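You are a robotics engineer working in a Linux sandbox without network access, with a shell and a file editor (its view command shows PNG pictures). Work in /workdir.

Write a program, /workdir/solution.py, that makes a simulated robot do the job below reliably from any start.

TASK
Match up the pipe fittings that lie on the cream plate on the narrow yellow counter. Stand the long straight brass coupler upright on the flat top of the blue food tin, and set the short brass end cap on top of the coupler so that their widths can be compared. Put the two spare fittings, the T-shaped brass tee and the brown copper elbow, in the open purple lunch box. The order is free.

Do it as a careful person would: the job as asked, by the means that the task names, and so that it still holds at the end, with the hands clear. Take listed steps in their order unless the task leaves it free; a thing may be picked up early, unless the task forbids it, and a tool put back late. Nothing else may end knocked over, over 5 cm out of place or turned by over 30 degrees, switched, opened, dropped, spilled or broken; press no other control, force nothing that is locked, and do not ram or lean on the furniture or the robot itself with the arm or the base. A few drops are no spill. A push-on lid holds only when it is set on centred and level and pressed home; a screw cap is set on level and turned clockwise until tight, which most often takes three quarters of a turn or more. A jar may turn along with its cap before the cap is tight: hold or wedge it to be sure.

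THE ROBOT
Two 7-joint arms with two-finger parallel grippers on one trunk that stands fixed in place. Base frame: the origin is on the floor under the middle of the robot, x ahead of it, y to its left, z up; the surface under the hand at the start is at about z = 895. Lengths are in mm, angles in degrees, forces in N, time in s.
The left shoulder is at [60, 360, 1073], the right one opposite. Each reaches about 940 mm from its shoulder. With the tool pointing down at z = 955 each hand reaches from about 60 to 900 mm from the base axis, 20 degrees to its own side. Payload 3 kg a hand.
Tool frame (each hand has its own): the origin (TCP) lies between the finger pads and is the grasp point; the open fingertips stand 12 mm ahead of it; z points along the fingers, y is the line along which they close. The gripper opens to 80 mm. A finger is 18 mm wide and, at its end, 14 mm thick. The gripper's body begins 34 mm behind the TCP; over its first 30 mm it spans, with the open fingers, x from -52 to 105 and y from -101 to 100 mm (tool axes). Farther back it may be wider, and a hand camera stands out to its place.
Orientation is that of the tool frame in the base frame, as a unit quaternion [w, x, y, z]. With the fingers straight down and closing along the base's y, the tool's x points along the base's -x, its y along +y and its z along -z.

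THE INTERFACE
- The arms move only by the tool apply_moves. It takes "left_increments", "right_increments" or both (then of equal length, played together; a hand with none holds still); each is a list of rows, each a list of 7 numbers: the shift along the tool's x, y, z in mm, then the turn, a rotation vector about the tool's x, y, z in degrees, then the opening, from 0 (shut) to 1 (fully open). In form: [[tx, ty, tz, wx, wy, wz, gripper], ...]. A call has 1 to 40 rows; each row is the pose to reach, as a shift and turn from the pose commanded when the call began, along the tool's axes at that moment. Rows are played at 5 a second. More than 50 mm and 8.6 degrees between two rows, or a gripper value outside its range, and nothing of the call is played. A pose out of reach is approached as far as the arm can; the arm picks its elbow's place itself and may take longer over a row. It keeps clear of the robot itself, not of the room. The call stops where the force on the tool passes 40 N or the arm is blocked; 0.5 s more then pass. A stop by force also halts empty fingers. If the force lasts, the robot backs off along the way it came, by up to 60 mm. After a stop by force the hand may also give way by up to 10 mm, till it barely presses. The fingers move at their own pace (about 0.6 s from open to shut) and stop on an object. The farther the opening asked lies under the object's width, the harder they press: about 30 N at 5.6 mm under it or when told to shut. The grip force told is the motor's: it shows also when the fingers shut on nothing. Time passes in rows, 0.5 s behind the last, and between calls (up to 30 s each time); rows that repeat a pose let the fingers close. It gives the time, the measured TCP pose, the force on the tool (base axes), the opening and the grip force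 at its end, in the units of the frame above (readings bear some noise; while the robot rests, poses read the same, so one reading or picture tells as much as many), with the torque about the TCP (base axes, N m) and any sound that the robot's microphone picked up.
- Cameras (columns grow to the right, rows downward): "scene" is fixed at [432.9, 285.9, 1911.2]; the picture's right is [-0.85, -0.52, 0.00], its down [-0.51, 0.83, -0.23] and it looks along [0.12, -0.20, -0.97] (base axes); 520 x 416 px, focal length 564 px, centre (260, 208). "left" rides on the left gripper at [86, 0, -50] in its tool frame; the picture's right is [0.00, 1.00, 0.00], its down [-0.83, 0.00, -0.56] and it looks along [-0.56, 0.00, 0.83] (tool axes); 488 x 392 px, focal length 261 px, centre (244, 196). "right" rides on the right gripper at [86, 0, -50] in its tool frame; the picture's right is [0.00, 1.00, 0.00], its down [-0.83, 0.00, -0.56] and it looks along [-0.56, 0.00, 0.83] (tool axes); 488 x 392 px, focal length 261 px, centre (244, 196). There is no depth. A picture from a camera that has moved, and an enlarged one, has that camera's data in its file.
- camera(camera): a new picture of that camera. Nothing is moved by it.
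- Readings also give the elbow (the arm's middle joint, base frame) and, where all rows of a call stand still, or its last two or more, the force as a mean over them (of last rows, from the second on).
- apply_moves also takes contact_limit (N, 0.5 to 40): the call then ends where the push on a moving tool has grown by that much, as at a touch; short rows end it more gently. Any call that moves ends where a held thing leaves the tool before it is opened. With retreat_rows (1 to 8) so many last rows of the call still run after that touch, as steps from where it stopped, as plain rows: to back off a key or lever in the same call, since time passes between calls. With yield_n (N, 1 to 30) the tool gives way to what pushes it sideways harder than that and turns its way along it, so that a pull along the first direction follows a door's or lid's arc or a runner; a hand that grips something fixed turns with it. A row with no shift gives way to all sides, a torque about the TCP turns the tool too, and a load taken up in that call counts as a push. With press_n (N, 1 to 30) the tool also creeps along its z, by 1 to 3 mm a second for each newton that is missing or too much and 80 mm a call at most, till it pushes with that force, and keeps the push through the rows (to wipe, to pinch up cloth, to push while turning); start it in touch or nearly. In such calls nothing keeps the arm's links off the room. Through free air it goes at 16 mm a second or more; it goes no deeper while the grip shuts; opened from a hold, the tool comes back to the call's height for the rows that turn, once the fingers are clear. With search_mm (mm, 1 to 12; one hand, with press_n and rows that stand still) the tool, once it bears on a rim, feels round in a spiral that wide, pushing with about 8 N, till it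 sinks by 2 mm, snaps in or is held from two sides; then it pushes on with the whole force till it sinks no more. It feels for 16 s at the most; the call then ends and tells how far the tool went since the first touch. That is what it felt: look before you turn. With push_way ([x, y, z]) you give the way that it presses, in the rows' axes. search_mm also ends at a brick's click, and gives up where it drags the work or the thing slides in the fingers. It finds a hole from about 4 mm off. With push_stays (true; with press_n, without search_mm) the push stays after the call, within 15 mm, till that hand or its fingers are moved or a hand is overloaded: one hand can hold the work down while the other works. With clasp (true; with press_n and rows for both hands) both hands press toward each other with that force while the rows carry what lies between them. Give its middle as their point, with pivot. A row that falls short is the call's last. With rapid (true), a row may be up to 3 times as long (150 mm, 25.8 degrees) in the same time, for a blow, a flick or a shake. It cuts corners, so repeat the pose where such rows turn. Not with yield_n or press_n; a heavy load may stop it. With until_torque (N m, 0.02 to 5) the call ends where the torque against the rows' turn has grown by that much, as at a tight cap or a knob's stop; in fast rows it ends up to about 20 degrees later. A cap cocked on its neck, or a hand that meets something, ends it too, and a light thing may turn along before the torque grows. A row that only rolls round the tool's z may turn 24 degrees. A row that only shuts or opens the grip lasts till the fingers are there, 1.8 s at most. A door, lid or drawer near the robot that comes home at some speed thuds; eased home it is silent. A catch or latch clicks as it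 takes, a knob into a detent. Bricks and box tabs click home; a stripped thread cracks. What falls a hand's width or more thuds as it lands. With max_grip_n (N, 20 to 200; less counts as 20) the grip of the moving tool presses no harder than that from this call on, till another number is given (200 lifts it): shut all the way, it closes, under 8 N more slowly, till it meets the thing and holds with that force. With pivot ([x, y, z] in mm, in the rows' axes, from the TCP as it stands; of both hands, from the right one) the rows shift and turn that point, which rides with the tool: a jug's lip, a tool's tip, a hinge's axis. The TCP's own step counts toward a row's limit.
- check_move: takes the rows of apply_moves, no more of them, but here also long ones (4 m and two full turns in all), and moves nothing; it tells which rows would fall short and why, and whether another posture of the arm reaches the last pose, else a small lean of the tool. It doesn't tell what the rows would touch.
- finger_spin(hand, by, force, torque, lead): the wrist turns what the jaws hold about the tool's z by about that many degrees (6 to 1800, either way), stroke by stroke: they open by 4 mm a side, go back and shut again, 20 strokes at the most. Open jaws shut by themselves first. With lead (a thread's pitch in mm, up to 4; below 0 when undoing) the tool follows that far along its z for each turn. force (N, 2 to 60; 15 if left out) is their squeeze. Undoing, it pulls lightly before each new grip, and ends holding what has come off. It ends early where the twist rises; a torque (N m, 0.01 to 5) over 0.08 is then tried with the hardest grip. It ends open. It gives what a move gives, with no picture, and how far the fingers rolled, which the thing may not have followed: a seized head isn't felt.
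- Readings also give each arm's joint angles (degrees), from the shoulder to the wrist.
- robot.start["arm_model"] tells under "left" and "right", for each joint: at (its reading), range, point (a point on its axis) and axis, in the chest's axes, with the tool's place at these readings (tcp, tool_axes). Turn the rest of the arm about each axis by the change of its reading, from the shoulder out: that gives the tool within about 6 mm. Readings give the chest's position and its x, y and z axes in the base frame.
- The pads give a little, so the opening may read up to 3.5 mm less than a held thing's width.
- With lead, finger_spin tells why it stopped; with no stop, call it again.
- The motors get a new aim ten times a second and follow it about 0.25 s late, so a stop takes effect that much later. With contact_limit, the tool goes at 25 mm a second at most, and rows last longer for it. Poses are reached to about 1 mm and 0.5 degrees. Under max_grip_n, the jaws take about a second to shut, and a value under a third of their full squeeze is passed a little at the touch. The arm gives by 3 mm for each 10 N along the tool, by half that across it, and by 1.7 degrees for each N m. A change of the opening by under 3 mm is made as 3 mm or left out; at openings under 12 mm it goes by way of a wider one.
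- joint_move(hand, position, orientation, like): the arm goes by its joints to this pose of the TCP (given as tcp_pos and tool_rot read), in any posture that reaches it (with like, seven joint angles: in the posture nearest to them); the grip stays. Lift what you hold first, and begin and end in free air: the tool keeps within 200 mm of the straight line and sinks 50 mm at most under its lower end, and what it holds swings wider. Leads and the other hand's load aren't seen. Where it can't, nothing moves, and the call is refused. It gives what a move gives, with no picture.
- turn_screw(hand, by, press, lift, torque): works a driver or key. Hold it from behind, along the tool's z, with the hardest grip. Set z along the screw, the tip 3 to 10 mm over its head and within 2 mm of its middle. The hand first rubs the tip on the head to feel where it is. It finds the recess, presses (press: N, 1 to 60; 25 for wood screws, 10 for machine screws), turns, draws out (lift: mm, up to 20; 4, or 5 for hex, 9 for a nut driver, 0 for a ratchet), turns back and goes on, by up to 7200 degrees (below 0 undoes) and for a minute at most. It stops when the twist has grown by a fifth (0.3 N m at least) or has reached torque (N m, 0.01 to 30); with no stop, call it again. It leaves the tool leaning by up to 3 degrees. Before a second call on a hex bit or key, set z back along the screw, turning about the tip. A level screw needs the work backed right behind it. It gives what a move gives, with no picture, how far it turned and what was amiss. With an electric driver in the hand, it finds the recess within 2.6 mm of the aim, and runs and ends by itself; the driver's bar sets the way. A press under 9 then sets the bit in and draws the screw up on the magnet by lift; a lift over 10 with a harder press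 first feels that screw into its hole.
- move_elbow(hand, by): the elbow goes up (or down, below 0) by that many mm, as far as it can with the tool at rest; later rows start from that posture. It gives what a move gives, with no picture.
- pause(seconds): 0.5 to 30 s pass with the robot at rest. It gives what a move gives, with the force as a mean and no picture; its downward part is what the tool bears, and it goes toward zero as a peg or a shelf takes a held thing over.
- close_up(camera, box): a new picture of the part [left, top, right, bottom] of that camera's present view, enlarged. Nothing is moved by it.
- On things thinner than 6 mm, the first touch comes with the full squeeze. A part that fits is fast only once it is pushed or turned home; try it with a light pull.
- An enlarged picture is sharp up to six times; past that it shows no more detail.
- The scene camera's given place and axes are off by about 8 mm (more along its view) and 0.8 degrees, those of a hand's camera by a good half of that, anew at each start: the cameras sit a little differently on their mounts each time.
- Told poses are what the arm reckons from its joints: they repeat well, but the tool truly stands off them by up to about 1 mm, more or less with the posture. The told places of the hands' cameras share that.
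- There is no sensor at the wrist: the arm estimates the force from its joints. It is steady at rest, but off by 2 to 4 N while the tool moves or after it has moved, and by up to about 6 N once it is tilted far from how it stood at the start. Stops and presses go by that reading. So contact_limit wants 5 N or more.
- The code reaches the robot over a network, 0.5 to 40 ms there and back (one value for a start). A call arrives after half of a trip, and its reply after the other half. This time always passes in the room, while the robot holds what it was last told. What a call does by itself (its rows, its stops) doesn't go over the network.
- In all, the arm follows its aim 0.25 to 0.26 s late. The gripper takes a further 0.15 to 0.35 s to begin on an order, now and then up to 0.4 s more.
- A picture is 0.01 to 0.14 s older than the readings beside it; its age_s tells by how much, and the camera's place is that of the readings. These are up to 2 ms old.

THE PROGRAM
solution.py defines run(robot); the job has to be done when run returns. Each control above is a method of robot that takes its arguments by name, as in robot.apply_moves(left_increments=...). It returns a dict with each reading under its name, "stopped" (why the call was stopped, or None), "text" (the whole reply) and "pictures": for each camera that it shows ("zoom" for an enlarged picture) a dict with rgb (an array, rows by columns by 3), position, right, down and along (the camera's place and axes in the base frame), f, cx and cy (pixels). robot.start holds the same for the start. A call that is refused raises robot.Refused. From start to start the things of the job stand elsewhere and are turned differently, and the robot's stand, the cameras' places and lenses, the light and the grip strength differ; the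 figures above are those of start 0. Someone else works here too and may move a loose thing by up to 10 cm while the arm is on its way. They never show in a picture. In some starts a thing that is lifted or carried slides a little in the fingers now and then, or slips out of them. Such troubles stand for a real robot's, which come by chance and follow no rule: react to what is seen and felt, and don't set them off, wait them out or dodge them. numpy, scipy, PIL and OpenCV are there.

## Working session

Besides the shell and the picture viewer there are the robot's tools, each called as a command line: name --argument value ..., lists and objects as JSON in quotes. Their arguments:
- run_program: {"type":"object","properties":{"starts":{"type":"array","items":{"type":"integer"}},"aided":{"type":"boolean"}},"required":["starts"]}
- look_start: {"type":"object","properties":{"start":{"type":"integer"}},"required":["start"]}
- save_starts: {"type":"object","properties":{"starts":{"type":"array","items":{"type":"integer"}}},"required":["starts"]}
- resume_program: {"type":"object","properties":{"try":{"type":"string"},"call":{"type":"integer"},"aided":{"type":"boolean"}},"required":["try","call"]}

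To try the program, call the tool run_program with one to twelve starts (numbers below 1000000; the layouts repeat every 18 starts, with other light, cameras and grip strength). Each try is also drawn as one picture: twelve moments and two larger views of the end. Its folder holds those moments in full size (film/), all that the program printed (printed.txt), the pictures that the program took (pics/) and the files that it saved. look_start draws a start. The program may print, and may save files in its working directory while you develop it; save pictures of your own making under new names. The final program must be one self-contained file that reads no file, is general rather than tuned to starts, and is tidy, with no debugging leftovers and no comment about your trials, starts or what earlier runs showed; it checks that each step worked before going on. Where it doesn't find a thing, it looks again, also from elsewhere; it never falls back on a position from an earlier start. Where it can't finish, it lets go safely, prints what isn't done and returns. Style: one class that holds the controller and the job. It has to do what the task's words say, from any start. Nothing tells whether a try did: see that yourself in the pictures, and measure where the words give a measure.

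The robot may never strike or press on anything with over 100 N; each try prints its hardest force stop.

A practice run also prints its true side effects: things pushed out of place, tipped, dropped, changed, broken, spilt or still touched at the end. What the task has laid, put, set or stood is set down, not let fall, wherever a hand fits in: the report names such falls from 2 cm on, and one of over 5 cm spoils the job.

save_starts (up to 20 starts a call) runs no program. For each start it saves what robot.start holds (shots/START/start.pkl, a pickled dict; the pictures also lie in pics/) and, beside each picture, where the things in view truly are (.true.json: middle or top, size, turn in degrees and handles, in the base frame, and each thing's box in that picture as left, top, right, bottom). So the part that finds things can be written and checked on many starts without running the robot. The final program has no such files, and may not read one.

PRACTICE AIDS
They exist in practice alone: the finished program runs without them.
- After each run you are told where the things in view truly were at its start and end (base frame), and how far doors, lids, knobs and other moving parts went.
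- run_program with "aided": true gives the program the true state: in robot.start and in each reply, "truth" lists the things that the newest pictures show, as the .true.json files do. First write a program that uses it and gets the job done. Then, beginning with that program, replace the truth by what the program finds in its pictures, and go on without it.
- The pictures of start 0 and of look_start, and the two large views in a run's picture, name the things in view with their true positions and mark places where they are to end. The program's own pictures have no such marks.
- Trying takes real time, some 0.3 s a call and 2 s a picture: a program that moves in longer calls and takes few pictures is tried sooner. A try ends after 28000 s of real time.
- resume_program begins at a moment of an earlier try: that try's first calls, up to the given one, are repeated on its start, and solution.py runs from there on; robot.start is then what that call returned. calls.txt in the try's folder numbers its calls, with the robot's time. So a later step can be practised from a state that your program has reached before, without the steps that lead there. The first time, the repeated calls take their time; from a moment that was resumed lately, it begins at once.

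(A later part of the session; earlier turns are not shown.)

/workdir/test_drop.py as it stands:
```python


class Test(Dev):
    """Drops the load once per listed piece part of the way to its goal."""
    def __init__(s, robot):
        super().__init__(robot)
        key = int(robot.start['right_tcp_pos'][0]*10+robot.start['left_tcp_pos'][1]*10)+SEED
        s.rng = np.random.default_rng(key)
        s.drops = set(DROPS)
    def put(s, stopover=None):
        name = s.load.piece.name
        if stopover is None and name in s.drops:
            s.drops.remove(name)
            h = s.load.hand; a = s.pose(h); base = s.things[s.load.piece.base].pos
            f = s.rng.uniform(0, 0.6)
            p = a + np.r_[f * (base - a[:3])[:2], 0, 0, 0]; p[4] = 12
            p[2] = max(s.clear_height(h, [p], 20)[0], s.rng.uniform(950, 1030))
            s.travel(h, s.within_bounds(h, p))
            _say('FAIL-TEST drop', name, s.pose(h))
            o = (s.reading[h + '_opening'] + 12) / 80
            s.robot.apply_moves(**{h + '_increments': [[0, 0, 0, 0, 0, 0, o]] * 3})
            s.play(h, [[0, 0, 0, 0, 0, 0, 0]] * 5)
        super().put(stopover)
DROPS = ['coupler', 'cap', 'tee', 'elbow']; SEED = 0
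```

```bash
cd /workdir; wc -l job.py dev.py test_drop.py; sed -n 1,420p job.py
```

```text
 1293 job.py
   49 dev.py
   24 test_drop.py
 1366 total
"""Stand the coupler on the tin, set the cap on the coupler, and put the tee and the elbow in the lunch box.

Lengths are in mm and angles in degrees. A hand's pose is (x, y, z, yaw, tilt) in the base frame: the fingers
always close along a level line, at yaw 0 along the base's y, and a tilt above 0 then points them forward.
Things are found by fitting their shapes to the hand cameras' pictures, and moves are planned on a height map.
"""
import itertools
from types import SimpleNamespace as Record

import cv2
import numpy as np
from scipy.optimize import least_squares, minimize
from scipy.spatial.transform import Rotation

X, Y, Z = np.eye(3)


# ---------------------------------------------------------------------------------------------- geometry

def turn(axis, angle):
    return Rotation.from_rotvec(axis * angle, degrees=True).as_matrix()


def align(source, target):
    """The shortest turn that takes one direction to another."""
    return Rotation.align_vectors([target], [source])[0].as_matrix()


def tool_axes(pose):
    return turn(Z, pose[3]) @ turn(Y, 180 - pose[4])


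def raised(pose, height):
    return pose + [0, 0, height, 0, 0]


def prism(sides, radius, low, high):
    angles = np.radians(30 + np.arange(sides) * 360 / sides)
    return np.array([[radius * np.cos(a), radius * np.sin(a), z] for z in (low, high) for a in angles])


def rounded_bar(low, high, radius):
    """The corner points of a box with rounded edges."""
    points = []
    for signs in itertools.product((-1, 1), repeat=3):
        corner = np.where(np.array(signs) > 0, high, low) - radius * np.array(signs)
        for way in list(itertools.product((0, 1), repeat=3))[1:]:
            points.append(corner + radius * np.multiply(way, signs) / np.linalg.norm(way))
    return np.array(points)


def rounded_rectangle(half, radius, z):
    angles = np.radians(np.arange(7.5, 360, 15))
    ways = np.c_[np.cos(angles), np.sin(angles)]
    return np.c_[np.sign(ways) * (half - radius) + radius * ways, np.full(len(ways), z)]


def lattice(low, high, spacing):
    """Points spread over the faces of a box."""
    ticks = [np.linspace(a, b, int(np.ceil((b - a) / spacing)) + 1) for a, b in zip(low, high)]
    points = np.array(list(itertools.product(*ticks)))
    return points[(np.isclose(points, low) | np.isclose(points, high)).any(1)]


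def project(view, points):
    local = (points - view.origin) @ view.axes
    return np.clip(view.centre + view.focal * local[..., :2] / np.maximum(local[..., 2:], 10), -5000, 5000)


def cast(view, pixel, z):
    """The point at height z that this pixel shows."""
    ray = view.axes @ np.append((pixel - view.centre) / view.focal, 1)
    return view.origin + ray * (z - view.origin[2]) / min(ray[2], -0.05)


def sample(view, image, points):
    """The image's values at a grid of points in the room; 0 outside the picture."""
    pixels = (project(view, points) - 0.5).astype(np.float32)
    return cv2.remap(image, pixels[..., 0], pixels[..., 1], cv2.INTER_LINEAR)


def fill(hulls, shape):
    """A mask of the union of convex hulls."""
    mask = np.zeros(shape[:2], np.uint8)
    for points in hulls:
        corners = cv2.convexHull(points.astype(np.float32)) - 0.5
        cv2.fillConvexPoly(mask, np.round(corners * 16).astype(np.int32), 1, shift=4)
    return mask > 0


def disc(radius):
    return cv2.getStructuringElement(cv2.MORPH_ELLIPSE, (2 * radius + 1,) * 2)


def morph(mask, operation, radius):
    size = 2 * max(1, round(radius)) + 1
    return cv2.morphologyEx(mask.astype(np.uint8), operation, np.ones((size, size), np.uint8)) > 0


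def blobs(mask, least):
    """The outlines of a mask's patches of at least so many pixels, largest first."""
    outlines = cv2.findContours(mask.astype(np.uint8), cv2.RETR_EXTERNAL, cv2.CHAIN_APPROX_NONE)[0]
    return sorted((o[:, 0] for o in outlines if cv2.contourArea(o) >= least), key=cv2.contourArea, reverse=True)


def centroid(mask):
    return np.argwhere(mask).mean(0)[::-1] + 0.5


def signed_distance(hulls, points):
    """How far points lie outside the union of convex hulls in the plane."""
    nearest = np.full(len(points), np.inf)
    for hull in hulls:
        corners = hull[cv2.convexHull(hull.astype(np.float32), returnPoints=False)[:, 0]]
        normals = (np.roll(corners, -1, 0) - corners)[:, ::-1] * [1, -1]
        normals /= np.linalg.norm(normals, axis=1, keepdims=True) + 1e-12
        nearest = np.minimum(nearest, (points @ normals.T - (corners * normals).sum(1)).max(1))
    return nearest


def soften(errors):
    """Residuals under which a gross error weighs little more than a middling one."""
    return np.sign(errors) * np.sqrt(np.log1p(errors ** 2))


def descend(cost, start, step):
    simplex = start + np.vstack([np.zeros(len(start)), step * np.eye(len(start))])
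    return minimize(cost, start, method="Nelder-Mead", options=dict(initial_simplex=simplex, xatol=0.2, fatol=np.inf))


# ---------------------------------------------------------------------------------------------- the things

COUNTER_TOP, COUNTER_DEPTH = 895.0, 220.0     # the depth runs from the front edge to the dark line at the back
RAIL_TOP, DOOR_GAP = 907.0, 30.0              # the doors' rail and the doors stand behind that line
PLATE_RADIUS, PLATE_RIM = 114.5, 916.0       # of the dark line on its rim
PLATE_PROFILE = ([68, 74, 80, 86, 100, 112], [900, 907.5, 911, 912.7, 916, 919])
TIN_RADIUS, TIN_TOP = 33.0, 995.0
TIN_BANDS = ((902, 938, True), (938, 968.5, False), (968.5, 990, True), (990, 995, False))    # from, to, blue
BOX_HALF, BOX_RIM = np.array([57.5, 87.5]), 943.0
BOX_FLOOR_HALF, BOX_FLOOR = np.array([45.0, 75.0]), 899.0


def grip(point, axis, width, cost=0.0, slack=7.5):
    """A way to hold a fitting, in its own frame; the fingers may take it up to `slack` higher."""
    return Record(point=np.array(point, float), axis=axis, width=width, cost=cost, slack=slack)


FLATS = [turn(Z, angle) @ X for angle in (0, 60, 120)]
CORNERS = [turn(Z, angle) @ X for angle in (30, 90, 150)]

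# parts: convex parts; faces: the directions that can be up at rest; rests: one of each kind of them;
# mark: a dark disc on the +z end; base: what the fitting is to end on or in.
FITTINGS = {
    "coupler": dict(
        parts=[prism(6, 13.86, -21, -9), prism(12, 10.4, -9, 9), prism(6, 13.86, 9, 21)],
        faces=[Z, *FLATS], rests=[Z, X], mark=None, copper=False, base="tin",
        grips=[grip([0, 0, z], axis, 24) for z in (-5, 5) for axis in FLATS] + [grip([0, 0, 0], Z, 42, 3, 11)]
        + [grip([0, 0, z], axis, 27.7, 10, 4) for z in (-13, 13) for axis in CORNERS]),
    "cap": dict(
        parts=[prism(6, 16.05, -8.2, 8.2)],
        faces=[Z, *FLATS], rests=[Z, X], mark=prism(10, 10, 8.2, 9.8), copper=False, base="coupler",
        grips=[grip(aside * np.cross(Z, axis), axis, 27.8, 0.3 * abs(aside), 9.5) for axis in FLATS for aside in (0, -5, 5)]
        + [grip([0, 0, 0], Z, 17.5, 3)]
        + [grip([0, 0, z], axis, 32, 10, 4) for z in (-4, 4) for axis in CORNERS]),
    "tee": dict(
        parts=[rounded_bar([-23.7, -20.2, -11], [23.7, 1, 11], 7.2), rounded_bar([-10.6, -10, -11], [10.6, 20, 11], 7.2)],
        faces=[X, Y, Z], rests=[Z, Y], mark=None, copper=False, base="box",
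        grips=[grip([0, 0, 0], Y, 40.3), grip([0, -9.6, 0], X, 47.4), grip([0, 14, 0], X, 21.2, 7),
               grip([0, -4, 0], Z, 22)]),
    "elbow": dict(
        parts=[rounded_bar([-15.2, -18.4, -9], [15.4, -0.8, 9], 6.4), rounded_bar([-1.5, -18.4, -9], [15.4, 17.9, 9], 6.4)],
        faces=[X, Y, Z], rests=[Z, -Z, Y, -X], mark=None, copper=True, base="box",
        grips=[grip([7, 0, 0], Y, 36.3), grip([0, -9.6, 0], X, 30.6), grip([3, -4, 0], Z, 18),
               grip([-16, -9.6, 0], Y, 17.6, 4), grip([-18, -9.6, 0], Y, 17.6, 6), grip([7, 14, 0], X, 16.9, 4)]),
}

# ---------------------------------------------------------------------------------------------- the robot

SIDES = {"left": 1, "right": -1}
SHOULDER = np.array([60.0, 360.0, 1073.0])
WRIST_LENGTH, WRIST_OFFSET = 207.0, 88.0
EASY_REACH, FULL_REACH = 685.0, 712.0         # from the shoulder to the wrist's centre
YAW_RANGE = {"left": (-145, 175), "right": (-80, 240)}
GRASP_TILTS = (-45, -35, -25, -12, 0, 6, 12, 18, 27)
FULL_OPENING, FINGER_PLAY = 80.0, 11.0

# Points on the hand in the tool frame; a finger's are counted from its inner face.
PAD = lattice([-9, 0, -6], [9, 14, 11.5], 4.7)
SHANK = np.vstack([lattice([-10, 0, -16], [10, 20, -15], 7), lattice([-10.5, 0, -34], [10.5, 26, -26], 9)])
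BODY = np.vstack([
    lattice([-22, -101, -100], [22, 101, -34], 15),
    lattice([-55, -17, -82], [-28, 17, -45], 15),
    lattice([22, -15, -100], [80, 15, -70], 15),
    lattice([-13, -13, -13], [13, 13, 13], 13) @ turn(Y, -34).T + [89, 0, -65],
    lattice([-45, -92, -160], [45, 92, -115], 31),
    *[prism(16, 55, z, z - 25) for z in range(-105, -300, -50)]])
PAD_CENTRE, PAD_AREA = np.array([0.0, 5.2, 2.2]), 338.0     # of a pad's dark patch as its hand's camera sees it

MAP_X, MAP_Y = np.arange(450.5, 950, dtype=np.float32), np.arange(-649.5, 650, dtype=np.float32)
EDGE_BLUR = 0.8      # pixels by which blur makes a step in warmth seem to lie inside the metal
MOST_TRIES = 12      # for each fitting
SETBACK = 4          # tries that it costs when a fitting is not found or cannot be taken


class FittingsJob:
    def __init__(self, robot):
        self.robot = robot
        self.reading = robot.start
        self.load = None                    # the fitting in a hand, with its place in the tool frame
        self.handlings = 0                  # counts grasps and releases, to tell fresh sightings from old ones
        self.back = np.inf                  # x of the dark line at the back of the counter
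        self.ends = {1: np.inf, -1: np.inf}     # how far the free counter runs to the left and to the right
        self.opening = dict.fromkeys(SIDES, FULL_OPENING)
        self.cameras = {hand: self.read_camera(hand) for hand in SIDES}
        self.pieces = [Record(name=name, pos=None, rot=None, seen=-1, tries=0, shifted=False, **model)
                       for name, model in FITTINGS.items()]
        self.holders = [Record(name=name, pos=None, yaw=0.0) for name in ("plate", "tin", "box")]
        self.plate, self.tin, self.box = self.holders
        self.things = {thing.name: thing for thing in self.pieces + self.holders}

    # ------------------------------------------------------------------------------------------ the job

    def run(self):
        self.attempt("survey", self.survey)
        while (piece := self.next_piece()) is not None:
            self.attempt(piece.name, self.deal_with, piece)
        for hand in SIDES:
            self.attempt("parking", self.park, hand)
        undone = [piece for piece in self.pieces if not self.is_done(piece)]
        for piece in undone:
            print(f"Not done: the {piece.name} is not {'in' if piece.base == 'box' else 'on'} the {piece.base}.")
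        if not undone:
            print("Done: the coupler stands on the tin with the cap on it; the tee and the elbow are in the box.")

    def attempt(self, what, step, *args):
        """Run a step; if it fails, say why and leave the hands empty."""
        try:
            step(*args)
        except (RuntimeError, self.robot.Refused) as trouble:
            print(f"{what}: {trouble}")
            if self.load:
                self.let_go()

    def next_piece(self):
        """A fitting that is not in its place, the troublesome ones last; else one not seen since the last release."""
        pieces = sorted((piece for piece in self.pieces if piece.tries < MOST_TRIES), key=lambda piece: piece.tries // SETBACK)
        coupler_stands = self.is_done(self.things["coupler"])
        due = [piece for piece in pieces if not self.is_done(piece) and (coupler_stands or piece.base != "coupler")]
        unchecked = [piece for piece in pieces if self.is_done(piece) and piece.seen < self.handlings]
        return next(iter(due + unchecked), None)

    def is_done(self, piece):
        base = self.things[piece.base]
        if piece.pos is None or base.pos is None or (self.load and self.load.piece is piece):
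            return False
        if base is self.box:
            return self.box_margin(*piece.pos[:2]) > 10 and piece.pos[2] < BOX_RIM
        if base is self.tin:
            level, tolerance = TIN_TOP, 18
        elif self.is_done(base):
            level, tolerance = self.extent(base)[1], 5
        else:
            return False
        return (abs(piece.rot[2, 2]) > 0.95 and abs(self.extent(piece)[0] - level) < 8
                and np.linalg.norm((piece.pos - base.pos)[:2]) < tolerance)

    def survey(self):
        """Calibrate the cameras, and find the holders, the counter's bounds and the fittings."""
        views = {}
        for hand in SIDES:
            self.use(hand)
            self.travel(hand, self.parking(hand) - [0, 120 * SIDES[hand], 0, 0, 0])
            pictures = [self.robot.start["pictures"][hand]["rgb"], self.look(hand).rgb]
            self.park(hand)
            if not self.calibrate(hand, pictures + [self.look(hand).rgb]):
                print(f"The {hand} camera could not be calibrated; its data are taken as given.")
            views[hand] = self.look(hand)
            self.find_holders(views[hand])
            self.find_back(views[hand])
        for hand, view in views.items():
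            self.find_end(view, SIDES[hand])
        self.find_back(self.look(self.locate(self.plate)))

    def deal_with(self, piece):
        """Bring a fitting to its place, or first to where it can be taken well, and look at the outcome."""
        piece.tries += 1
        base = self.things[piece.base]
        try:
            if base.pos is None:
                self.locate(base)
            hand = "left" if base.pos[1] > (0 if self.plate.pos is None else self.plate.pos[1]) else "right"
            if piece.pos is None or piece.seen < self.handlings:
                self.locate(piece, hand)
        except RuntimeError:
            piece.tries += SETBACK
            raise
        if self.is_done(piece):
            return
        hand, stopover = self.choose_way(hand, piece)
        self.pick(hand, piece, stopover)
        self.put(stopover)
        piece.shifted = stopover is not None
        self.locate(piece, hand)

    def approach(self, hand, piece, goal):
        """Bring the open hand over a fitting, see it from there and give the pose at which to take it."""
        self.use(hand)
        for _ in range(4):
            plan = self.plan_grasp(hand, piece, goal)
            if plan is None:
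                raise RuntimeError("no way to take it")
            self.travel(hand, raised(plan.pose, 35), opening=plan.opening)
            pos, rot = piece.pos, piece.rot
            if piece not in self.observe(hand, [pos], 40, holders=False):
                piece.seen = -1
                raise RuntimeError("it is no longer where it was")
            drift, twist = (piece.pos - pos) * [1, 1, 0], Rotation.from_matrix(piece.rot @ rot.T).as_rotvec(degrees=True)
            if np.linalg.norm(drift) < 6 and np.linalg.norm(twist) < 8:
                if self.lies_on(piece, self.plate):     # a camera's error is the same for the plate
                    self.displace(self.plate, drift, without=piece)
                pose = np.r_[pos + drift + turn(Z, twist[2]) @ (plan.pose[:3] - pos), plan.pose[3:] + [twist[2], 0]]
                self.carry(hand, raised(pose, 30))
                return pose
        raise RuntimeError("it does not stay in one place")

    def pick(self, hand, piece, stopover):
        pose = self.approach(hand, piece, stopover or self.goal(piece))
        for _ in range(2):
            if self.move(hand, pose, step=5, contact_limit=8):
                break
        self.handlings += 1
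        expected = piece.pos
        reached = self.pose(hand)[2] - pose[2] < 3
        if not (reached and piece in self.observe(hand, [expected], 40, holders=False)
                and np.linalg.norm(piece.pos - expected) < 5):
            self.withdraw(hand)
            raise RuntimeError("the fingers did not come round it")

        for _ in range(3):
            self.set_opening(hand, 0)
            if self.reading[hand + "_grasp_force"] > 10:
                break
        origin, axes = self.frame(hand)
        self.load = Record(hand=hand, piece=piece, pos=(piece.pos - origin) @ axes, rot=axes.T @ piece.rot)
        holds = self.possible_holds()
        if not holds:
            self.release()
            raise RuntimeError("the fingers did not close on it squarely")
        self.load.pos, self.load.rot = holds[0]
        if stopover is None:
            self.carry(hand, raised(self.pose(hand), 20), step=15)
            self.observe(hand, [piece.pos], 40, holders=False)
            if self.bite() < 5:
                raise RuntimeError("it hangs too low in the fingers to be carried")

    def put(self, stopover=None):
        """Set the load down at its goal or at a stopover, and let go only once it is felt to bear there."""
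        hand, piece = self.load.hand, self.load.piece
        base = self.things[piece.base]
        if stopover is None:
            self.locate(base, hand)
        plan, last_touch, second_looks = None, np.inf, 2
        for _ in range(10):
            goal = stopover or self.goal(piece)
            options = self.release_options(hand, self.load, goal, self.relief(without=piece), former=plan)
            plan = next((option for option in options[:8] if self.in_reach(hand, option.pose)), None)
            if plan is None:
                raise RuntimeError("no way to set it down")
            height = self.pose(hand)[2] - plan.pose[2]
            if self.is_at(hand, raised(plan.pose, np.clip(height, -3, goal.hover + 3))):
                self.carry(hand, raised(plan.pose, max(height, 0)))
                touched = self.lower(hand, plan.pose)
                height = self.pose(hand)[2] - plan.pose[2]
                if touched and (height < 3 or (height < 12 and abs(self.pose(hand)[2] - last_touch) < 1.5)):
                    self.release()
                    return
                last_touch = self.pose(hand)[2]
                if not touched or height > 12:
                    self.carry(hand, raised(plan.pose, goal.hover + 10), step=15)
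            else:
                self.travel(hand, raised(plan.pose, goal.hover), gap=min(goal.hover, 25))
            seen = self.observe(hand, [piece.pos, plan.place], 35, holders=stopover is None)
            if stopover is None and base not in seen and second_looks:
                second_looks -= 1
                self.locate(base, hand)
        raise RuntimeError("it does not come to rest where it should")

    def lower(self, hand, pose):
        """Go down to a little under the pose; tell whether the load touched."""
        if self.pose(hand)[2] > pose[2] + 20 and not self.move(hand, raised(pose, 14), step=5, contact_limit=7):
            return True
        return not self.move(hand, raised(pose, -8), step=2, contact_limit=6)

    def release(self):
        hand = self.load.hand
        self.load = None
        self.handlings += 1
        wanted = min(self.reading[hand + "_opening"] + FINGER_PLAY, FULL_OPENING)
        for _ in range(3):
            self.set_opening(hand, wanted)
            if self.reading[hand + "_opening"] > wanted - 3:
                break
        self.withdraw(hand)

    def let_go(self):
        """Set the load down on a free spot near by, or failing that right under the hand."""
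        hand, piece = self.load.hand, self.load.piece
        for place in self.free_places(piece)[:2]:
            try:
                if self.load:
                    self.put(self.stopover(place, self.settled(piece, piece.rot)))
            except (RuntimeError, self.robot.Refused) as trouble:
                print(f"{piece.name}: {trouble}")
        if self.load:
            try:
                self.lower(hand, raised(self.pose(hand), COUNTER_TOP - self.extent(piece)[0]))
                self.release()
            except (RuntimeError, self.robot.Refused) as trouble:
                print(f"{piece.name}: {trouble}")
```

```bash
cd /workdir; sed -n 420,860p job.py
```

```text
    # ------------------------------------------------------------------------------------------ planning

    def goal(self, piece):
        """Where a fitting may be set down: places with their costs, and the ways of it that may point up."""
        base = self.things[piece.base]
        if base is self.box:
            along = np.arange(-48, 49, 8)
            places = np.append(base.pos[:2], BOX_FLOOR) + np.outer(along, turn(Z, base.yaw) @ Y)
            costs = 0.04 * abs(abs(along) - 28) + 0.004 * (places[:, 1] - places[:, 1].min())
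            return Record(places=places, costs=costs, ups=[(self.settled(piece, piece.rot)[2], 0)], rot=None, hover=80)
        if base is not self.tin and not self.is_done(base):
            raise RuntimeError(f"the {base.name} does not stand on the tin")
        level = TIN_TOP if base is self.tin else self.extent(base)[1]
        return Record(places=np.append(base.pos[:2], level)[None], costs=np.zeros(1),
                      ups=[(Z, 0), (-Z, 0 if piece.mark is None else 3)], rot=None, hover=14)

    @staticmethod
    def stopover(place, rot):
        return Record(places=place[None], costs=np.zeros(1), ups=[(rot[2], 0)], rot=rot, hover=6)

    def choose_way(self, hand, piece):
        """The hand to use, and a stopover if the fitting can be taken much better after being moved there."""
        self.use(hand)
        goal = self.goal(piece)
        direct = self.plan_grasp(hand, piece, goal)
        if direct and piece.shifted:
            return hand, None
        limit = direct.cost - 3 if direct else np.inf
        ways = []
        for place in self.free_places(piece):
            for angle in (0,) if direct else (0, 30, -30, 60, -60, 90, -90):
                rot = turn(Z, angle) @ self.settled(piece, piece.rot)
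                moved = Record(**{**vars(piece), "pos": place + self.rest_height(piece, rot) * Z, "rot": rot})
                onward = self.plan_grasp(hand, moved, goal, limit=limit, ask=False)
                if onward:
                    cost = onward.cost + 0.02 * (np.linalg.norm(moved.pos - piece.pos) + abs(angle))
                    ways.append((cost, self.stopover(place, rot)))
        ways = [stopover for cost, stopover in sorted(ways, key=lambda way: way[0]) if not direct or cost < limit + 1]
        for mover in (hand,) if direct else (hand, self.other(hand)):
            for stopover in ways:
                self.use(mover)
                if self.plan_grasp(mover, piece, stopover):
                    return mover, stopover
        if direct is None:
            piece.tries += SETBACK
            piece.seen = -1
            raise RuntimeError("it lies where the hands cannot take it")
        return hand, None

    def free_places(self, piece):
        """A few places on the plate's floor or the counter with much room round them, the nearer first."""
        height = self.relief(without=piece).near
        x, y = np.meshgrid(MAP_X, MAP_Y, indexing="ij")
        level = (height < COUNTER_TOP + 0.5) | (abs(height - PLATE_PROFILE[1][0]) < 0.5)
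        level &= (x > self.back - COUNTER_DEPTH) & (x < self.back) & (y < self.ends[1]) & (-y < self.ends[-1])
        room = cv2.distanceTransform(level.astype(np.uint8), cv2.DIST_L2, 5) + 2
        size = np.linalg.norm(np.vstack(piece.parts), axis=1).max()
        merit = np.where(room > size, np.minimum(room, 60) - 0.25 * np.hypot(x - piece.pos[0], y - piece.pos[1]), -np.inf)
        places = []
        while len(places) < 5 and np.isfinite(merit.max()):
            cell = np.unravel_index(merit.argmax(), merit.shape)
            places.append(np.array([x[cell], y[cell], height[cell]], float))
            merit[np.hypot(x - x[cell], y - y[cell]) < 14 * len(places)] = -np.inf
        return places

    def plan_grasp(self, hand, piece, goal, limit=np.inf, ask=True):
        """The cheapest grasp after which the fitting can also be set down at the goal, or None.

        With `ask`, the robot has to confirm that it reaches both poses.
        """
        around = self.relief(without=piece)
        grasps = self.grasp_options(hand, piece, self.relief(without=piece, adding=piece))
        for _ in range(12):
            best, best_cost = None, limit
            for grasp in grasps:
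                if grasp.cost >= best_cost:
                    break
                if grasp.releases is None:
                    grasp.releases = self.release_options(hand, grasp, goal, around)
                if grasp.releases and grasp.cost + grasp.releases[0].cost < best_cost:
                    best, best_cost = grasp, grasp.cost + grasp.releases[0].cost
            if best is None:
                return None
            if ask and not self.in_reach(hand, best.pose):
                grasps = [grasp for grasp in grasps if not np.allclose(grasp.pose[3:], best.pose[3:])]
            elif ask and not self.in_reach(hand, best.pose, best.releases[0].pose):
                best.releases.pop(0)
            else:
                return Record(pose=best.pose, opening=best.width + FINGER_PLAY, cost=best_cost)
        return None

    def grasp_options(self, hand, piece, relief):
        """Poses at which the open fingers stand round a fitting, the deepest and easiest first."""
        options = []
        for way in piece.grips:
            point, axis = piece.rot @ way.point, piece.rot @ way.axis
            if abs(axis[2]) > 0.4 or point[2] < -4.5:
                continue
            bearing = np.degrees(np.arctan2(-axis[0], axis[1]))
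            for yaw, tilt in itertools.product(self.yaws(hand, bearing, 180), GRASP_TILTS):
                pose = np.array([0, 0, 0, yaw, tilt], float)
                axes = tool_axes(pose)
                pose[:3] = piece.pos + point - 6 * axes[:, 2]
                least = max(0, -self.headroom(relief, pose[:3], axes, way.width + FINGER_PLAY))
                if least > way.slack + 2:
                    continue
                for rise in np.arange(min(least, way.slack), way.slack + 0.1, 1.5):
                    grasp = raised(pose, rise)
                    cost = rise + 4 * max(0, least - rise) + way.cost + 15 * abs(axis[2]) + self.strain(hand, grasp)
                    if np.isfinite(cost):
                        options.append(Record(pose=grasp, cost=cost, width=way.width, piece=piece, releases=None,
                                              pos=(piece.pos - grasp[:3]) @ axes, rot=axes.T @ piece.rot))
        return sorted(options, key=lambda option: option.cost)

    def release_options(self, hand, hold, goal, relief, former=None):
        """Poses at which a held fitting rests level on the goal with the hand clear of all else, the easiest first."""
        width = self.reading[hand + "_opening"] if hold is self.load else hold.width
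        shape = np.vstack(hold.piece.parts) @ hold.rot.T
        options = []
        for up, up_cost in goal.ups:
            up = hold.rot @ up
            tilt = np.degrees(np.arctan2(-up[0], -up[2]))
            if abs(up[1]) > 0.4 or not -80 <= tilt <= 75:
                continue
            yaws = self.yaws(hand, 0, 15)
            if goal.rot is not None:
                needed = goal.rot @ (tool_axes([0, 0, 0, 0, tilt]) @ hold.rot).T
                yaws = self.yaws(hand, np.degrees(np.arctan2(needed[1, 0], needed[0, 0])), 360)
            for yaw in yaws:
                axes = tool_axes([0, 0, 0, yaw, tilt])
                points = shape @ axes.T
                centres = goal.places - points[:, 2].min() * Z
                origins = centres - axes @ hold.pos
                clear = self.headroom(relief, origins[:, None], axes, width + FINGER_PLAY) > (-3 if hold is self.load else -0.5)
                if len(goal.places) > 1:
                    clear &= self.gap(relief.wide, centres[:, None] + points) > -2
                found = []
                for k in np.flatnonzero(clear):
                    pose = np.r_[origins[k], yaw, tilt]
                    cost = up_cost + goal.costs[k] + self.strain(hand, pose, former)
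                    if np.isfinite(cost):
                        found.append(Record(pose=pose, place=goal.places[k], cost=cost))
                options += sorted(found, key=lambda option: option.cost)[:1]
        return sorted(options, key=lambda option: option.cost)

    @staticmethod
    def yaws(hand, yaw, period):
        """The yaws in the hand's range that differ from this one by whole periods."""
        low, high = YAW_RANGE[hand]
        return np.arange(low + (yaw - low) % period, high, period)

    def strain(self, hand, pose, former=None):
        """How awkward a pose is; endless if it is out of reach or too near the doors."""
        reach = self.reach(hand, pose)
        body = pose[:3] + BODY @ tool_axes(pose).T
        door_gap = self.back + DOOR_GAP - body[:, 0].max()
        if reach > FULL_REACH or door_gap < 8:
            return np.inf
        beyond = max(0, body[:, 1].max() - self.ends[1], -body[:, 1].min() - self.ends[-1])
        change = 0 if former is None else min(np.linalg.norm(pose - former.pose), 15)
        return (0.015 * abs(pose[3]) + 0.03 * abs(pose[4] - 6) + 0.1 * max(0, reach - EASY_REACH)
                + 0.1 * max(0, 25 - door_gap) + 0.3 * beyond + 0.15 * change)

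    @staticmethod
    def reach(hand, pose):
        along = tool_axes(pose)[:, 2]
        arm = pose[:3] - WRIST_LENGTH * along - SHOULDER * [1, SIDES[hand], 1]
        return np.hypot(arm @ along, np.linalg.norm(np.cross(arm, along)) - WRIST_OFFSET)

    def in_reach(self, hand, *poses):
        """Ask the robot whether the arm gets to these poses one after the other."""
        path = self.subdivide([self.pose(hand), *poses], 200, 40)
        path = [pose if any(np.allclose(pose, end) for end in poses) else self.within_bounds(hand, pose) for pose in path]
        reply = self.robot.check_move(**{hand + "_increments": self.rows(hand, path)})
        return "fall short" not in reply["text"]

    # ------------------------------------------------------------------------------------------ the height map

    def ground(self, x, y):
        """The height of the counter, the rail, the plate and the box."""
        height = np.where(x + 0 * y > self.back + 6, RAIL_TOP, COUNTER_TOP)
        if self.plate.pos is not None:
            radius = np.hypot(x - self.plate.pos[0], y - self.plate.pos[1])
            height = np.where(radius < PLATE_RADIUS + 2, np.interp(radius, *PLATE_PROFILE), height)
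        if self.box.pos is not None:
            margin = self.box_margin(x, y)
            wall = np.interp(margin, [3, (BOX_HALF - BOX_FLOOR_HALF)[0]], [BOX_RIM, BOX_FLOOR])
            height = np.where(margin > -2, wall, height)
        return height

    def box_margin(self, x, y):
        """How far a point lies inside the box's rim."""
        cos, sin = np.cos(np.radians(self.box.yaw)), np.sin(np.radians(self.box.yaw))
        x, y = x - self.box.pos[0], y - self.box.pos[1]
        across, along = abs(cos * x + sin * y) - BOX_HALF[0] + 20, abs(cos * y - sin * x) - BOX_HALF[1] + 20
        return 20 - np.hypot(np.maximum(across, 0), np.maximum(along, 0)) - np.minimum(np.maximum(across, along), 0)

    def relief(self, without=None, adding=None):
        """Height maps of all that stands on the counter, widened a little for the fingers and more for the rest."""
        height = self.ground(MAP_X[:, None], MAP_Y[None]).astype(np.float32)
        pieces = [piece for piece in self.pieces if piece.pos is not None and not (without and piece.name == without.name)]
        solids = [part for piece in pieces + ([adding] if adding else []) for part in self.solids(piece)]
        if self.tin.pos is not None:
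            solids.append(self.bulk(self.tin))
        for points in solids:
            under = fill([points[:, 1::-1] - [MAP_Y[0] - 0.5, MAP_X[0] - 0.5]], height.shape)
            height[under] = np.maximum(height[under], points[:, 2].max())
        return Record(near=cv2.dilate(height, disc(2)), wide=cv2.dilate(height, disc(7)))

    @staticmethod
    def gap(height, points):
        """How far the lowest of the points is above a height map."""
        i = np.clip(np.round(points[..., 0] - MAP_X[0]).astype(int), 0, len(MAP_X) - 1)
        j = np.clip(np.round(points[..., 1] - MAP_Y[0]).astype(int), 0, len(MAP_Y) - 1)
        return (points[..., 2] - height[i, j]).min(-1)

    def headroom(self, relief, origin, axes, opening):
        """How far the hand could sink from here and keep its safety margins."""
        fingers = np.vstack(self.fingers(opening))
        return np.minimum(self.gap(relief.near, origin + fingers @ axes.T) - 1,
                          self.gap(relief.wide, origin + BODY @ axes.T) - 4)

    @staticmethod
    def fingers(opening):
        return [(part + opening / 2 * Y) * [1, side, 1] for side in (-1, 1) for part in (PAD, SHANK)]

    @staticmethod
    def solids(piece):
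        return [piece.pos + part @ piece.rot.T for part in piece.parts]

    def extent(self, piece):
        """The heights of a fitting's foot and top."""
        heights = np.vstack(self.solids(piece))[:, 2]
        return heights.min(), heights.max()

    @staticmethod
    def settled(piece, rot):
        """The nearest orientation in which a fitting rests on one of its faces."""
        up = max((sign * rot @ face for face in piece.faces for sign in (1, -1)), key=lambda way: way[2])
        return align(up, Z) @ rot

    @staticmethod
    def rest_height(piece, rot):
        return -(np.vstack(piece.parts) @ rot[2]).min()

    def resting(self, piece, pos, rot):
        """The nearest pose in which a fitting rests on something."""
        rot = self.settled(piece, rot)
        levels = [float(self.ground(*pos[:2]))]
        if self.tin.pos is not None and np.linalg.norm((pos - self.tin.pos)[:2]) < TIN_RADIUS:
            levels.append(TIN_TOP)
        coupler = self.things["coupler"]
        if piece is not coupler and coupler.pos is not None and np.linalg.norm((pos - coupler.pos)[:2]) < 15:
            levels.append(self.extent(coupler)[1])
        heights = np.array(levels) + self.rest_height(piece, rot)
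        return np.append(pos[:2], heights[abs(heights - pos[2]).argmin()]), rot

    # ------------------------------------------------------------------------------------------ moving

    @staticmethod
    def other(hand):
        return "left" if hand == "right" else "right"

    def frame(self, hand):
        w, *xyz = self.reading[hand + "_tool_rot"]
        return np.array(self.reading[hand + "_tcp_pos"]), Rotation.from_quat([*xyz, w]).as_matrix()

    def pose(self, hand):
        origin, axes = self.frame(hand)
        lowest = np.mean(YAW_RANGE[hand]) - 180
        yaw = lowest + (np.degrees(np.arctan2(-axes[0, 1], axes[1, 1])) - lowest) % 360
        return np.r_[origin, yaw, np.degrees(np.arctan2(-axes[2, 0], -axes[2, 2]))]

    def is_at(self, hand, pose):
        offset = self.pose(hand) - pose
        return np.linalg.norm(offset[:2]) < 4 and abs(offset[2]) < 5 and abs(offset[3:]).max() < 7

    @staticmethod
    def subdivide(poses, step, angle):
        path = []
        for start, end in zip(poses, poses[1:]):
            count = max(1, np.linalg.norm((end - start)[:3]) / step, np.linalg.norm((end - start)[3:]) / angle)
            path += list(np.linspace(start, end, int(np.ceil(count)) + 1)[1:])
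        return path

    def rows(self, hand, path):
        origin, axes = self.frame(hand)
        return [np.r_[(pose[:3] - origin) @ axes, Rotation.from_matrix(axes.T @ tool_axes(pose)).as_rotvec(degrees=True),
                      self.opening[hand] / FULL_OPENING].tolist() for pose in path]

    def play(self, hand, rows, **options):
        """Play rows, keep the load's pose up to date and notice if it is lost; tell whether all rows ran."""
        self.reading = self.robot.apply_moves(**{hand + "_increments": rows}, **options)
        if self.load:
            self.follow_load()
            if self.reading[self.load.hand + "_opening"] < 10 or "left the" in (self.reading["stopped"] or ""):
                self.load = None
                self.handlings += 1
                self.set_opening(hand, FULL_OPENING / 2)
                self.robot.pause(seconds=1.5)
                raise RuntimeError("it slipped out of the fingers")
        return not self.reading["stopped"]

    def follow_load(self):
        origin, axes = self.frame(self.load.hand)
        self.load.piece.pos, self.load.piece.rot = origin + axes @ self.load.pos, axes @ self.load.rot

    def set_opening(self, hand, opening):
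        self.opening[hand] = opening
        self.play(hand, [[0, 0, 0, 0, 0, 0, opening / FULL_OPENING]])

    def move(self, hand, *poses, step=40, **options):
        """Go through the poses in straight lines; tell whether nothing stopped the hand."""
        path = self.subdivide([self.pose(hand), *poses], step, 7)
        return all(self.play(hand, self.rows(hand, path[first:first + 24]), **options)
                   for first in range(0, len(path), 24))

    def carry(self, hand, *poses, step=35):
        """A move on which nothing should be met."""
        if not self.move(hand, *poses, step=step):
            self.handlings += 1
            raise RuntimeError(f"the arm was stopped: {self.reading['stopped']}")

    def withdraw(self, hand):
        self.move(hand, raised(self.pose(hand), 35), step=15)

    def within_bounds(self, hand, pose):
        """The pose, drawn back as far as the doors and the arm's reach demand."""
        front = (pose[:3] + BODY @ tool_axes(pose).T)[:, 0].max()
        pose = pose - [max(0, front - (self.back + DOOR_GAP - 15)), 0, 0, 0, 0]
        while self.reach(hand, pose) > FULL_REACH - 10 and pose[0] > MAP_X[0]:
            pose = pose - [3, 0, 0, 0, 0]
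        return pose

    def clear_height(self, hand, path, gap):
        """For each pose, the lowest z at which the hand and its load keep that gap to all under them."""
        load = self.load if self.load and self.load.hand == hand else None
        relief = self.relief(without=load and load.piece)
        openings = {self.reading[hand + "_opening"], max(self.opening[hand], self.reading[hand + "_opening"])}
        heights = []
        for pose in path:
            axes = tool_axes(pose)
            room = min(self.headroom(relief, pose[:3], axes, opening) for opening in openings)
            if load:
                shape = load.pos + np.vstack(load.piece.parts) @ load.rot.T
                room = min(room, self.gap(relief.wide, pose[:3] + shape @ axes.T))
            heights.append(pose[2] - room + gap)
        return np.array(heights)

    def travel(self, hand, pose, gap=20, opening=None):
        """Go straight to a pose if the way is clear, else up, across and down."""
        start = self.pose(hand)
        line = [start, *self.subdivide([start, pose], 8, 4)]
        if opening is not None:
            self.opening[hand] = opening
        needed = self.clear_height(hand, line, gap)
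        heights = np.array(line)[:, 2]
        shortfall = needed - heights
        if np.linalg.norm((pose - start)[:2]) < 12 and shortfall.max() <= max(0, shortfall[0], shortfall[-1]) + 1:
            self.carry(hand, pose)
            return
        if shortfall.max() > 0:
            heights[:] = max(needed.max(), min(start[2], pose[2]))
            heights = np.maximum(heights, np.array(line)[:, 2])
        way = [self.within_bounds(hand, np.r_[step[:2], z, step[3:]]) for step, z in zip(line, heights)]
        if way[0][2] > start[2] + 2:
            self.carry(hand, way[0])
        self.carry(hand, *way[4:-1:4], way[-1])
        if np.linalg.norm(self.pose(hand) - pose) > 2:
            self.carry(hand, pose, step=25)

    @staticmethod
    def parking(hand):
        return np.array([480, 310 * SIDES[hand], 1200, 0, 15], float)

    def park(self, hand):
        start = self.pose(hand)
        if start[2] < 1085:
            self.travel(hand, self.within_bounds(hand, raised(start, 1090 - start[2])))
        if not self.is_at(hand, self.parking(hand)):
            self.travel(hand, self.parking(hand), gap=30)

    def use(self, hand):
        self.park(self.other(hand))

    # ------------------------------------------------------------------------------------------ looking

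    def read_camera(self, hand):
        """A hand's camera in the tool frame."""
        picture = self.robot.start["pictures"][hand]
        origin, axes = self.frame(hand)
        return Record(origin=(picture["position"] - origin) @ axes, size=np.array(picture["rgb"].shape[1::-1]),
                      axes=axes.T @ np.c_[picture["right"], picture["down"], picture["along"]],
                      focal=picture["f"], centre=np.array([picture["cx"], picture["cy"]]), error=np.zeros(4))

    @staticmethod
    def corrected(camera, error):
        """A camera's data put right by a shift along its axes and a roll."""
        return Record(**{**vars(camera), "origin": camera.origin + camera.axes @ error[:3],
                         "axes": camera.axes @ turn(Z, error[3])})

    def calibrate(self, hand, pictures):
        """Find how a camera sits on its mount from the open fingers' pads, which alone are dark in all pictures."""
        camera = self.cameras[hand]
        bright = np.max(pictures, axis=(0, 3)).astype(np.float32)
        pads = (PAD_CENTRE + self.reading[hand + "_opening"] / 2 * Y) * np.array([[1, -1, 1], [1, 1, 1]])
        pixels, areas = [], []
        for corner in np.maximum(project(camera, pads).astype(int) - [55, 62], 0):
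            patch = cv2.resize(bright[corner[1]:corner[1] + 124, corner[0]:corner[0] + 110], None, fx=3, fy=3)
            low, high = np.percentile(patch, [6, 55])
            dark = morph(patch < low + 0.42 * (high - low), cv2.MORPH_CLOSE, 2).astype(np.uint8)
            dark = cv2.morphologyEx(dark, cv2.MORPH_OPEN, disc(10))
            found = blobs(dark, 1000)
            if not found:
                return False
            moments = cv2.moments(found[0])
            pixels.append(corner + (np.array([moments["m10"], moments["m01"]]) / moments["m00"] + 0.5) / 3)
            areas.append(moments["m00"] / 9)
        error = least_squares(lambda e: (project(self.corrected(camera, e), pads) - pixels).ravel(), np.zeros(4)).x
        areas = np.array(areas) * (self.pixel_size(self.corrected(camera, error), pads[0])) ** 2
        if abs(areas / PAD_AREA - 1).max() > 0.17 or abs(error[:3]).max() > 20 or abs(error[3]) > 2:
            return False
        camera.error = error
        return True

    @staticmethod
    def pixel_size(view, point):
        return max((point - view.origin) @ view.axes[:, 2], 10) / view.focal

    def look(self, hand, points=None, radius=0):
        """A picture from a hand's camera; with points, enlarged to show them and that much round them."""
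        camera = self.cameras[hand]
        origin, axes = self.frame(hand)
        if points is None:
            picture = self.robot.camera(camera=hand)["pictures"][hand]
        else:
            true, local = self.corrected(camera, camera.error), (np.array(points) - origin) @ axes
            margins = np.array([[radius / self.pixel_size(true, point)] for point in local])
            low = np.clip((project(true, local) - margins).min(0), 0, camera.size - 60)
            high = np.clip((project(true, local) + margins).max(0), low + 60, camera.size)
```

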